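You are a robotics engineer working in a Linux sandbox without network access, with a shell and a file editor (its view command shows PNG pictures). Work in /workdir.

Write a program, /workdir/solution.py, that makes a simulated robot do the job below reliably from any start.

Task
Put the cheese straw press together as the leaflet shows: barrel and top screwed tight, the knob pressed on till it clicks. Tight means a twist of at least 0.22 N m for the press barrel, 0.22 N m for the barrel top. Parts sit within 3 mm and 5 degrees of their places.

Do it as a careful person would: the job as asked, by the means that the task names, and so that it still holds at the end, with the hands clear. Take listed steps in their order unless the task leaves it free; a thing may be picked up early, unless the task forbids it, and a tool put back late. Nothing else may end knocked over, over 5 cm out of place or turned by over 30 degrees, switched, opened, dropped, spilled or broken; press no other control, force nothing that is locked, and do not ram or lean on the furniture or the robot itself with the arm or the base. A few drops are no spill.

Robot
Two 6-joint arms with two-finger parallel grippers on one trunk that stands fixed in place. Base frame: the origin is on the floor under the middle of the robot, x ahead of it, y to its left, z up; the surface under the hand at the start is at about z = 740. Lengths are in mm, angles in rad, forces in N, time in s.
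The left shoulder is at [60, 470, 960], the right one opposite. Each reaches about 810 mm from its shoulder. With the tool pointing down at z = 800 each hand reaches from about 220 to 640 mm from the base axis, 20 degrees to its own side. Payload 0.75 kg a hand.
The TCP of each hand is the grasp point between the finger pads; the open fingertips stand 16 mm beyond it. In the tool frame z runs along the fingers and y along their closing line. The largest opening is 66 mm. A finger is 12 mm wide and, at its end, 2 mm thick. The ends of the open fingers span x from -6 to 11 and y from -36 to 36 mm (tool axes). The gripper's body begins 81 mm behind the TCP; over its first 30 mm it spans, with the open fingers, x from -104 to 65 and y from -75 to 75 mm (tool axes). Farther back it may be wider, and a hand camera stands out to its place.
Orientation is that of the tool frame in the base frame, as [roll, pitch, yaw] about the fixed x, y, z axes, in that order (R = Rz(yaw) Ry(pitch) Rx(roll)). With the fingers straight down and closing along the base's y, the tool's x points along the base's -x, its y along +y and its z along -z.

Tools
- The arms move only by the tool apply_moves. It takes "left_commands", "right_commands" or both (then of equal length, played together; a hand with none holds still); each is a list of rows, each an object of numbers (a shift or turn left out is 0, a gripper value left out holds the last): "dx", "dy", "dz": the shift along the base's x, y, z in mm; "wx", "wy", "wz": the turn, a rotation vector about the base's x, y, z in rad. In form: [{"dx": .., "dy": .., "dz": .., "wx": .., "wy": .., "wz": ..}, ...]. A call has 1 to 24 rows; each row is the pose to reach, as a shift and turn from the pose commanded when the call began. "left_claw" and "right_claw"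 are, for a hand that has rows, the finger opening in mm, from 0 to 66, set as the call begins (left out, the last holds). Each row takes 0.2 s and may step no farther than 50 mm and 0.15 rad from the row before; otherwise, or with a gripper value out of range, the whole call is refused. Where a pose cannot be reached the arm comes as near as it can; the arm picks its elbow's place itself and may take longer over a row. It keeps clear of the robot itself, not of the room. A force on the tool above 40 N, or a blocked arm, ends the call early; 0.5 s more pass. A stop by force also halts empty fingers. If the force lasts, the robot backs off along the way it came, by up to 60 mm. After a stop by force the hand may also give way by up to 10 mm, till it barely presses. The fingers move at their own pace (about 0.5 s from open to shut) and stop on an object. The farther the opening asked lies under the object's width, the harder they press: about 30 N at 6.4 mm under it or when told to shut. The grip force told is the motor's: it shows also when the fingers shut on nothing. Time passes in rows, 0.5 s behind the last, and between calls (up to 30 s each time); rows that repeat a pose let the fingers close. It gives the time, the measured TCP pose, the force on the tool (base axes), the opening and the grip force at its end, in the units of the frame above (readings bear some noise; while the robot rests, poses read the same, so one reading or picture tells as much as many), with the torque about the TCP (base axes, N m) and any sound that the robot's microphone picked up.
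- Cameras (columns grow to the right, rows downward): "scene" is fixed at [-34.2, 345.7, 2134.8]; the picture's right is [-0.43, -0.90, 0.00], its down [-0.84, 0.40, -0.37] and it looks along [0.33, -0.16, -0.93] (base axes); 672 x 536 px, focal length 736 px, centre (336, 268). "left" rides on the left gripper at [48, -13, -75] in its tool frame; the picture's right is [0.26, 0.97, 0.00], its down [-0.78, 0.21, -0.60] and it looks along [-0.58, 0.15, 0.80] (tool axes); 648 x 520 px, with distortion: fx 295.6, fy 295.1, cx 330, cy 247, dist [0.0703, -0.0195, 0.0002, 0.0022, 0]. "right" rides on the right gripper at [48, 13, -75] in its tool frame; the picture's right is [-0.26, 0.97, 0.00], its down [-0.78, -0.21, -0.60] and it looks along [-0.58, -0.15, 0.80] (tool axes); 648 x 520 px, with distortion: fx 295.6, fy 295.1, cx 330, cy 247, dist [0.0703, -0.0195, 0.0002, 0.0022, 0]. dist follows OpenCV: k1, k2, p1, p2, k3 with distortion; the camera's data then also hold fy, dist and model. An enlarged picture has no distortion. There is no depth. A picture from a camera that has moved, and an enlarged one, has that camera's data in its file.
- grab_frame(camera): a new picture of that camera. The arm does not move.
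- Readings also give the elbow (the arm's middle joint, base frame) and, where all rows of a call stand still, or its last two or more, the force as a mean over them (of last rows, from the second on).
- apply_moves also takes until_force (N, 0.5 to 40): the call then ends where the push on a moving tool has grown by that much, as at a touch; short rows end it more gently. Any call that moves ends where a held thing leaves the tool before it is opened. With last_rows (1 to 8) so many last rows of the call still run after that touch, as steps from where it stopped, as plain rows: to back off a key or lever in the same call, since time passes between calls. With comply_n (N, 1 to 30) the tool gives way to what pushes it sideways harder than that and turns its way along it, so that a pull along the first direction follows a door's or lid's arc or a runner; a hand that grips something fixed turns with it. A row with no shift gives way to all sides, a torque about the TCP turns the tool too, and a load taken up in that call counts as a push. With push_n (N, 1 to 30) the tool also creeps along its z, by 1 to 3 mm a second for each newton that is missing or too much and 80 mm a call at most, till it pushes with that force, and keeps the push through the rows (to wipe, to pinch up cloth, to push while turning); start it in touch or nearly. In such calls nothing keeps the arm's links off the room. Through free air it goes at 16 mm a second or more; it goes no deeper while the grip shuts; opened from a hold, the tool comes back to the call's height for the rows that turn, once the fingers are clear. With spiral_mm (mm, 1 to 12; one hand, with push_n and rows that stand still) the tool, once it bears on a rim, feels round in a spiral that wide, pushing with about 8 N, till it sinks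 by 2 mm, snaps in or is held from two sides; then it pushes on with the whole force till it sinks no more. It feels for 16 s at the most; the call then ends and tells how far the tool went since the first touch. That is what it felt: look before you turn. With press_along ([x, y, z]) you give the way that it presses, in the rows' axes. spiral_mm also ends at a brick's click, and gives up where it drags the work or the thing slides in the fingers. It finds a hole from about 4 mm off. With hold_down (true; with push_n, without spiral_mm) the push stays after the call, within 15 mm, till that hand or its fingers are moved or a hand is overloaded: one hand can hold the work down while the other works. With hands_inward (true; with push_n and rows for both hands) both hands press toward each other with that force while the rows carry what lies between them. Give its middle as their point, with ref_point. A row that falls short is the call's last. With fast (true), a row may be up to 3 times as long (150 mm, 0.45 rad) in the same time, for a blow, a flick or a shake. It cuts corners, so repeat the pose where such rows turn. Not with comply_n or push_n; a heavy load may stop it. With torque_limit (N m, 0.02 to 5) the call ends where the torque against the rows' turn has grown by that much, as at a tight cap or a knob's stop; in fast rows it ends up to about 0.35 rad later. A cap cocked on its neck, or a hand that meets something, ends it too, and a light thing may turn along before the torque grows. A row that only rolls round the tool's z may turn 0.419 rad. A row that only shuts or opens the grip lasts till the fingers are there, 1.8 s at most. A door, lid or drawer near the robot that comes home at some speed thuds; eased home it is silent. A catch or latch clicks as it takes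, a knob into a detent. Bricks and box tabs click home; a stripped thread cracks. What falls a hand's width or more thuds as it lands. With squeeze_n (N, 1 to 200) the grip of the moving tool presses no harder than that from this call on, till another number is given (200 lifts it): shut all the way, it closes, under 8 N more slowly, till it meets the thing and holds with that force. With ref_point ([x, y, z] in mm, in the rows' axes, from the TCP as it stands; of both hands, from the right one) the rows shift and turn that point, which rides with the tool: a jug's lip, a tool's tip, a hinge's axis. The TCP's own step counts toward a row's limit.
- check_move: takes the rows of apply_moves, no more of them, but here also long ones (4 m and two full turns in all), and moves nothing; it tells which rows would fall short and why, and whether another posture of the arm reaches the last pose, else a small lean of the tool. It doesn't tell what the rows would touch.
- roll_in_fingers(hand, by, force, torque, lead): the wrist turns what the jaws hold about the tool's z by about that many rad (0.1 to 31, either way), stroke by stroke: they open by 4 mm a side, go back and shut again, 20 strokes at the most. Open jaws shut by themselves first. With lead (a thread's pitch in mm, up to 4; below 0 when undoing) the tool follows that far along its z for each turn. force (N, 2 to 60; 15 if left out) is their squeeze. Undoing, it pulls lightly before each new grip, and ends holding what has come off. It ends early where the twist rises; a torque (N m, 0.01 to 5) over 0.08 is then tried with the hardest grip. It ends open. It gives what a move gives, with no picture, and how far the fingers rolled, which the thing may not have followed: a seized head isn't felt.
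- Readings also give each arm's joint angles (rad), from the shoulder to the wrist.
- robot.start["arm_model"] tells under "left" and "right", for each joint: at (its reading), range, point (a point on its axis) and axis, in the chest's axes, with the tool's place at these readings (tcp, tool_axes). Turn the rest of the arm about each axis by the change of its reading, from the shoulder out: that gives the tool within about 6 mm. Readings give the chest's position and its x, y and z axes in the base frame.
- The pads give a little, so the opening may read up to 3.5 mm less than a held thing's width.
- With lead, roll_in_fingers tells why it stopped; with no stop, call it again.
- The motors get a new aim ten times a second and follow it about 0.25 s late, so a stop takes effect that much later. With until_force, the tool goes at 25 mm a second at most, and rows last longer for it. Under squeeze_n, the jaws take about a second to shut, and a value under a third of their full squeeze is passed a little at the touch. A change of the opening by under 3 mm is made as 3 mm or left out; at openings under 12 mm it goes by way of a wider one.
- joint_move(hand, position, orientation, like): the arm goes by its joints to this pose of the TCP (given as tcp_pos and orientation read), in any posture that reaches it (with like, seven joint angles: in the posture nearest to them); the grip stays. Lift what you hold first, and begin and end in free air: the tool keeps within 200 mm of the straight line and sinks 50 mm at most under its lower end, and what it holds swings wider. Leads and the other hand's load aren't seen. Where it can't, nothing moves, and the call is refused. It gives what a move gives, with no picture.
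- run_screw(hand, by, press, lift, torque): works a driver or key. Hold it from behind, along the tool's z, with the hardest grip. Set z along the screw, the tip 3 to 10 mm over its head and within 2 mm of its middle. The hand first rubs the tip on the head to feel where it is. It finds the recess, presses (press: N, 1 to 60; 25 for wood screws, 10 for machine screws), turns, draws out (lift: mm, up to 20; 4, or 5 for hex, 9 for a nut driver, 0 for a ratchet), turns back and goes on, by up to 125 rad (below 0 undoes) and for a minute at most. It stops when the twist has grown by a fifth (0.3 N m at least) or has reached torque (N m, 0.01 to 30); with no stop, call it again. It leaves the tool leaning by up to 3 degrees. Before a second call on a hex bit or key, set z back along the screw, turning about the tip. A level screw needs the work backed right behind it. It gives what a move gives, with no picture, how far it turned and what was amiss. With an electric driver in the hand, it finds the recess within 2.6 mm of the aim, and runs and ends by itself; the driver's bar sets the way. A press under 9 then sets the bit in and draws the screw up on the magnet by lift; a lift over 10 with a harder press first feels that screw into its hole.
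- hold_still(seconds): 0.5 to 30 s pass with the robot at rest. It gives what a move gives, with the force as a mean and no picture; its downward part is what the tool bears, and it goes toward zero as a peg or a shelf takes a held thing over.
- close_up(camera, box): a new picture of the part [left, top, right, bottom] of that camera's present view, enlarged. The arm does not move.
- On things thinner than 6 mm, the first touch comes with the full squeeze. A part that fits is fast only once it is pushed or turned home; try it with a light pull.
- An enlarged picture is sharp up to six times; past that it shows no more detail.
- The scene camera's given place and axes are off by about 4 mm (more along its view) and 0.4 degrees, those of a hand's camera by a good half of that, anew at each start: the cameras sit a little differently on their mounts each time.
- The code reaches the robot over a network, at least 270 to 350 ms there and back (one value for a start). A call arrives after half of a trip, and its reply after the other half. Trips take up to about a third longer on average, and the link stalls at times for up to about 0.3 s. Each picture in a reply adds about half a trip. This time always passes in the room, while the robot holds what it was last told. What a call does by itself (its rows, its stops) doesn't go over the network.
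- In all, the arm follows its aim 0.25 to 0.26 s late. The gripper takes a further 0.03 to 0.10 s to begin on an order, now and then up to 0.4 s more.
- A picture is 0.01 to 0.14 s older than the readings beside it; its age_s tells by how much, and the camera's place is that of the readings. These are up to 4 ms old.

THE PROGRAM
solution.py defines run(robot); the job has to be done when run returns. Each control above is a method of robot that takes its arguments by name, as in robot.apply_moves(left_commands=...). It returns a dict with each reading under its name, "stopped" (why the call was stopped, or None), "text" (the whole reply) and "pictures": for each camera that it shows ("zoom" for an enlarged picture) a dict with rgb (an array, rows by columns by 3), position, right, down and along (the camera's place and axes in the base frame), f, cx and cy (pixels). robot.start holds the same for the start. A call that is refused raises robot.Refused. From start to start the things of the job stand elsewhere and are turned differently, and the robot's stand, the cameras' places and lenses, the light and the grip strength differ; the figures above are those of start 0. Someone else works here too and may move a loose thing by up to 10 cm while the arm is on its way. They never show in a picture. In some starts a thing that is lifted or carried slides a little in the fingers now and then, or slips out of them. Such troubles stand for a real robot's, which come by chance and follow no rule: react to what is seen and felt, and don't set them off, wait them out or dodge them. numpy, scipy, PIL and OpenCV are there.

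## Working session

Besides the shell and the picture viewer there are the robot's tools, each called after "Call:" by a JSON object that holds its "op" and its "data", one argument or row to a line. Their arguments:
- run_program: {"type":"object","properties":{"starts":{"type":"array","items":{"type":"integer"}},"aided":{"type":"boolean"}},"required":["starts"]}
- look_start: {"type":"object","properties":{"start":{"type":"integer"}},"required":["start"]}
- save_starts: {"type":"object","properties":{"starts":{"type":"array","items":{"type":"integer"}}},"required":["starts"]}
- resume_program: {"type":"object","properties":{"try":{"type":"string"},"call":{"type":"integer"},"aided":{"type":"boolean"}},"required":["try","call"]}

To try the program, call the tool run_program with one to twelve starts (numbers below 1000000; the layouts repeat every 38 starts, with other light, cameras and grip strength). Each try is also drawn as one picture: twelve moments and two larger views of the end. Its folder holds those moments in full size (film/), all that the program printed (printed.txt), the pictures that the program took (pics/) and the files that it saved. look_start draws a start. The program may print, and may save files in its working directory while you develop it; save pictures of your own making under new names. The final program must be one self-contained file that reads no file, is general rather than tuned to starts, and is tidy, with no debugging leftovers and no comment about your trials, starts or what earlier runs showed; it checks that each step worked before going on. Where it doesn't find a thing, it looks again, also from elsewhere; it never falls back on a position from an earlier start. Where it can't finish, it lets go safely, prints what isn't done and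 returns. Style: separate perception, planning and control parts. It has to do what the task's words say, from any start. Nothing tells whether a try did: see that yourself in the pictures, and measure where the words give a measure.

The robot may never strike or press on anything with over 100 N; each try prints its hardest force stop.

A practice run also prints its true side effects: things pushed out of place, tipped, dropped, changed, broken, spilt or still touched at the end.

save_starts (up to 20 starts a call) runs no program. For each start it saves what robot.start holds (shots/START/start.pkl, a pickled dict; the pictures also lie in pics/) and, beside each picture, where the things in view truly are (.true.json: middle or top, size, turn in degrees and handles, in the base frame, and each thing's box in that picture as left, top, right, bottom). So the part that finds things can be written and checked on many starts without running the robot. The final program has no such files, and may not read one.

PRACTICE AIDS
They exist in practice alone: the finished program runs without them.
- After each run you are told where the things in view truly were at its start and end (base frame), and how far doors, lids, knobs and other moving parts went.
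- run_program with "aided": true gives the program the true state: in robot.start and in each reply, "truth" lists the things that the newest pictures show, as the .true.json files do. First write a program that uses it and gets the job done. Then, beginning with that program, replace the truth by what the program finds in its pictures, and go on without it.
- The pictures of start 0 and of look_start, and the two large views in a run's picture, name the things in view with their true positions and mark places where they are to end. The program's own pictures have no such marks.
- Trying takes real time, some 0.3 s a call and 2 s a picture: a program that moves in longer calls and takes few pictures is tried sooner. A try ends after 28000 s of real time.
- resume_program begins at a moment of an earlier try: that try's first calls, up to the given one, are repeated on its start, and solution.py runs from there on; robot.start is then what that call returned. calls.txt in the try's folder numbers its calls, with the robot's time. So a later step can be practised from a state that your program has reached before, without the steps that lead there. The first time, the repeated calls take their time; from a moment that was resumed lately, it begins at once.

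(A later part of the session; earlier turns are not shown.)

View /tmp/ends.png

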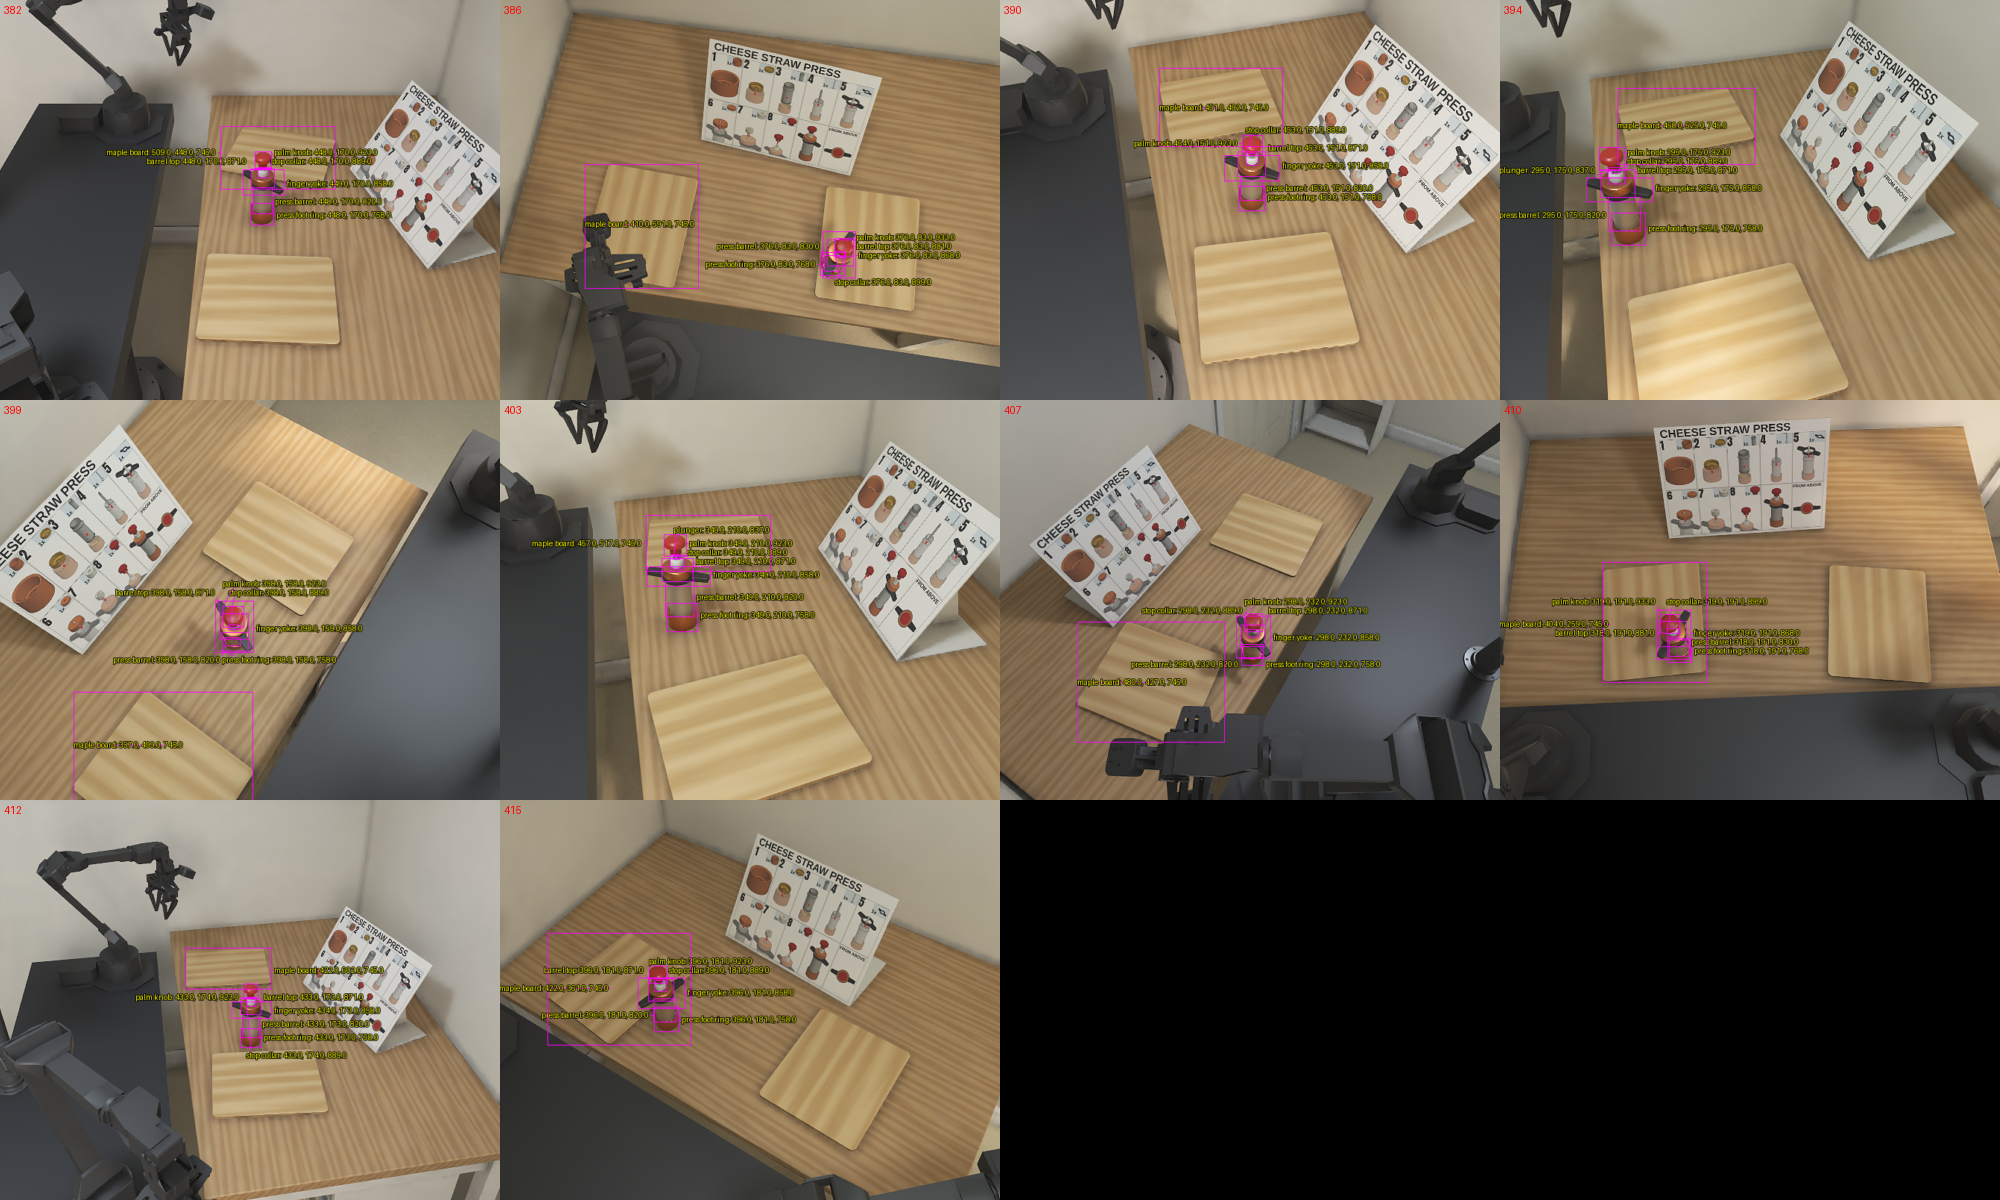

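View /tmp/z410.png

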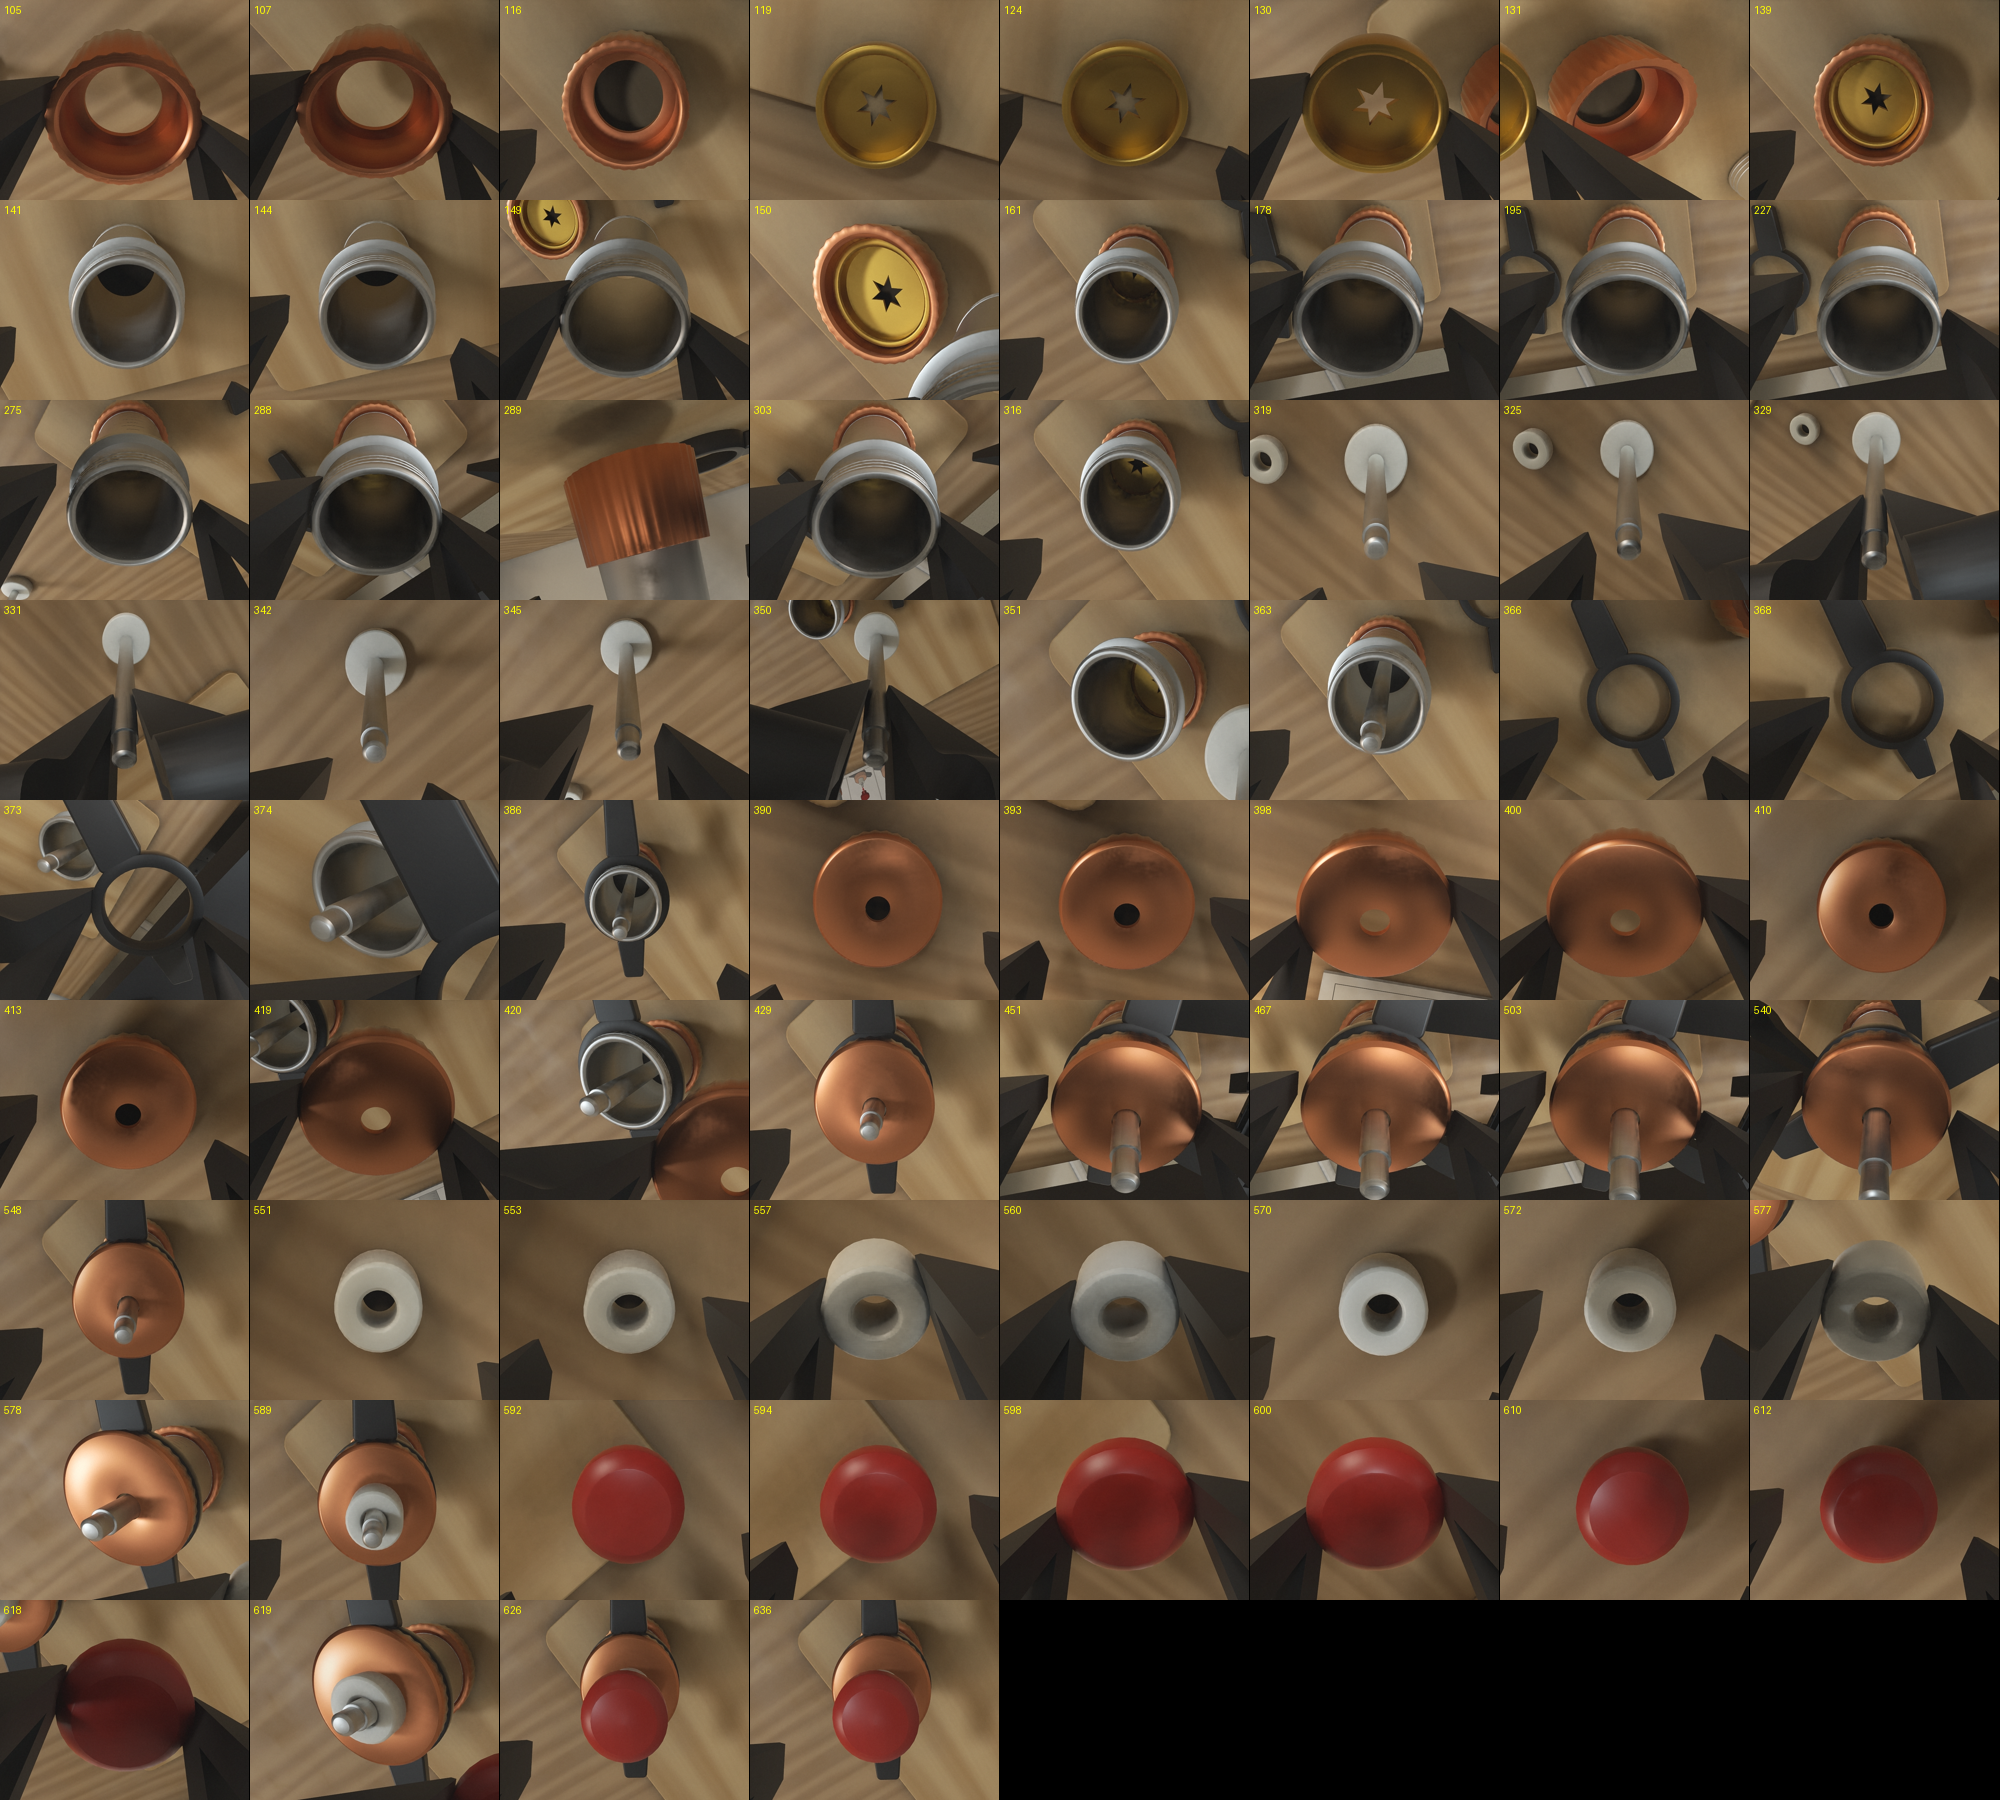

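View /tmp/z412.png

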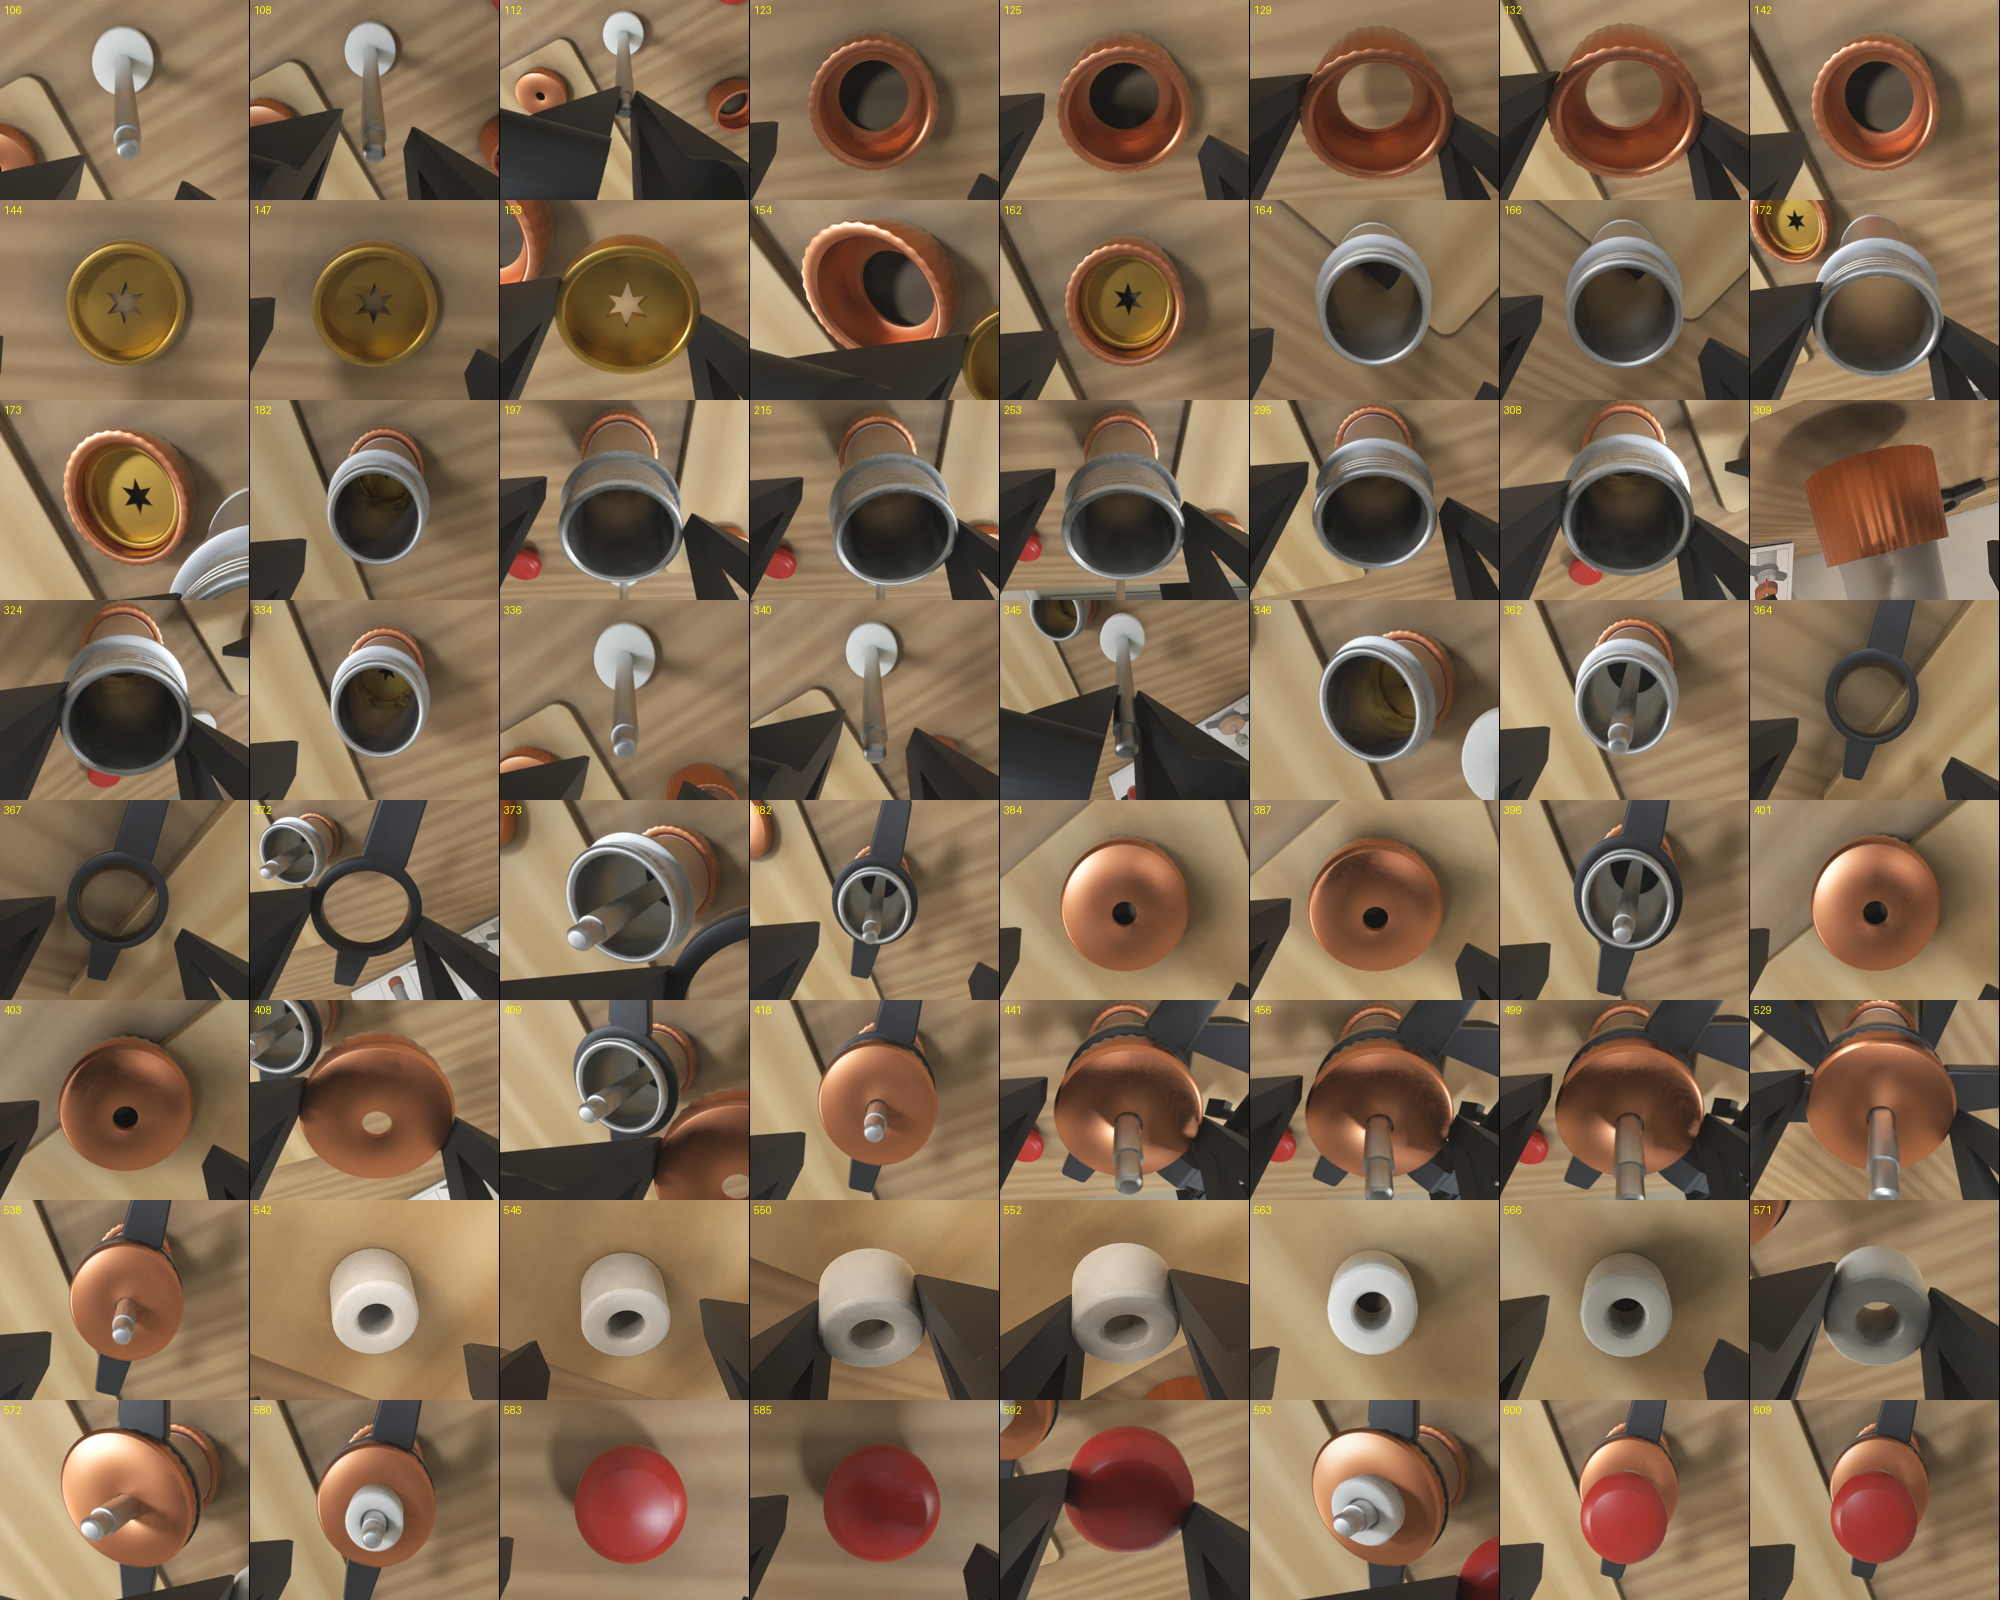

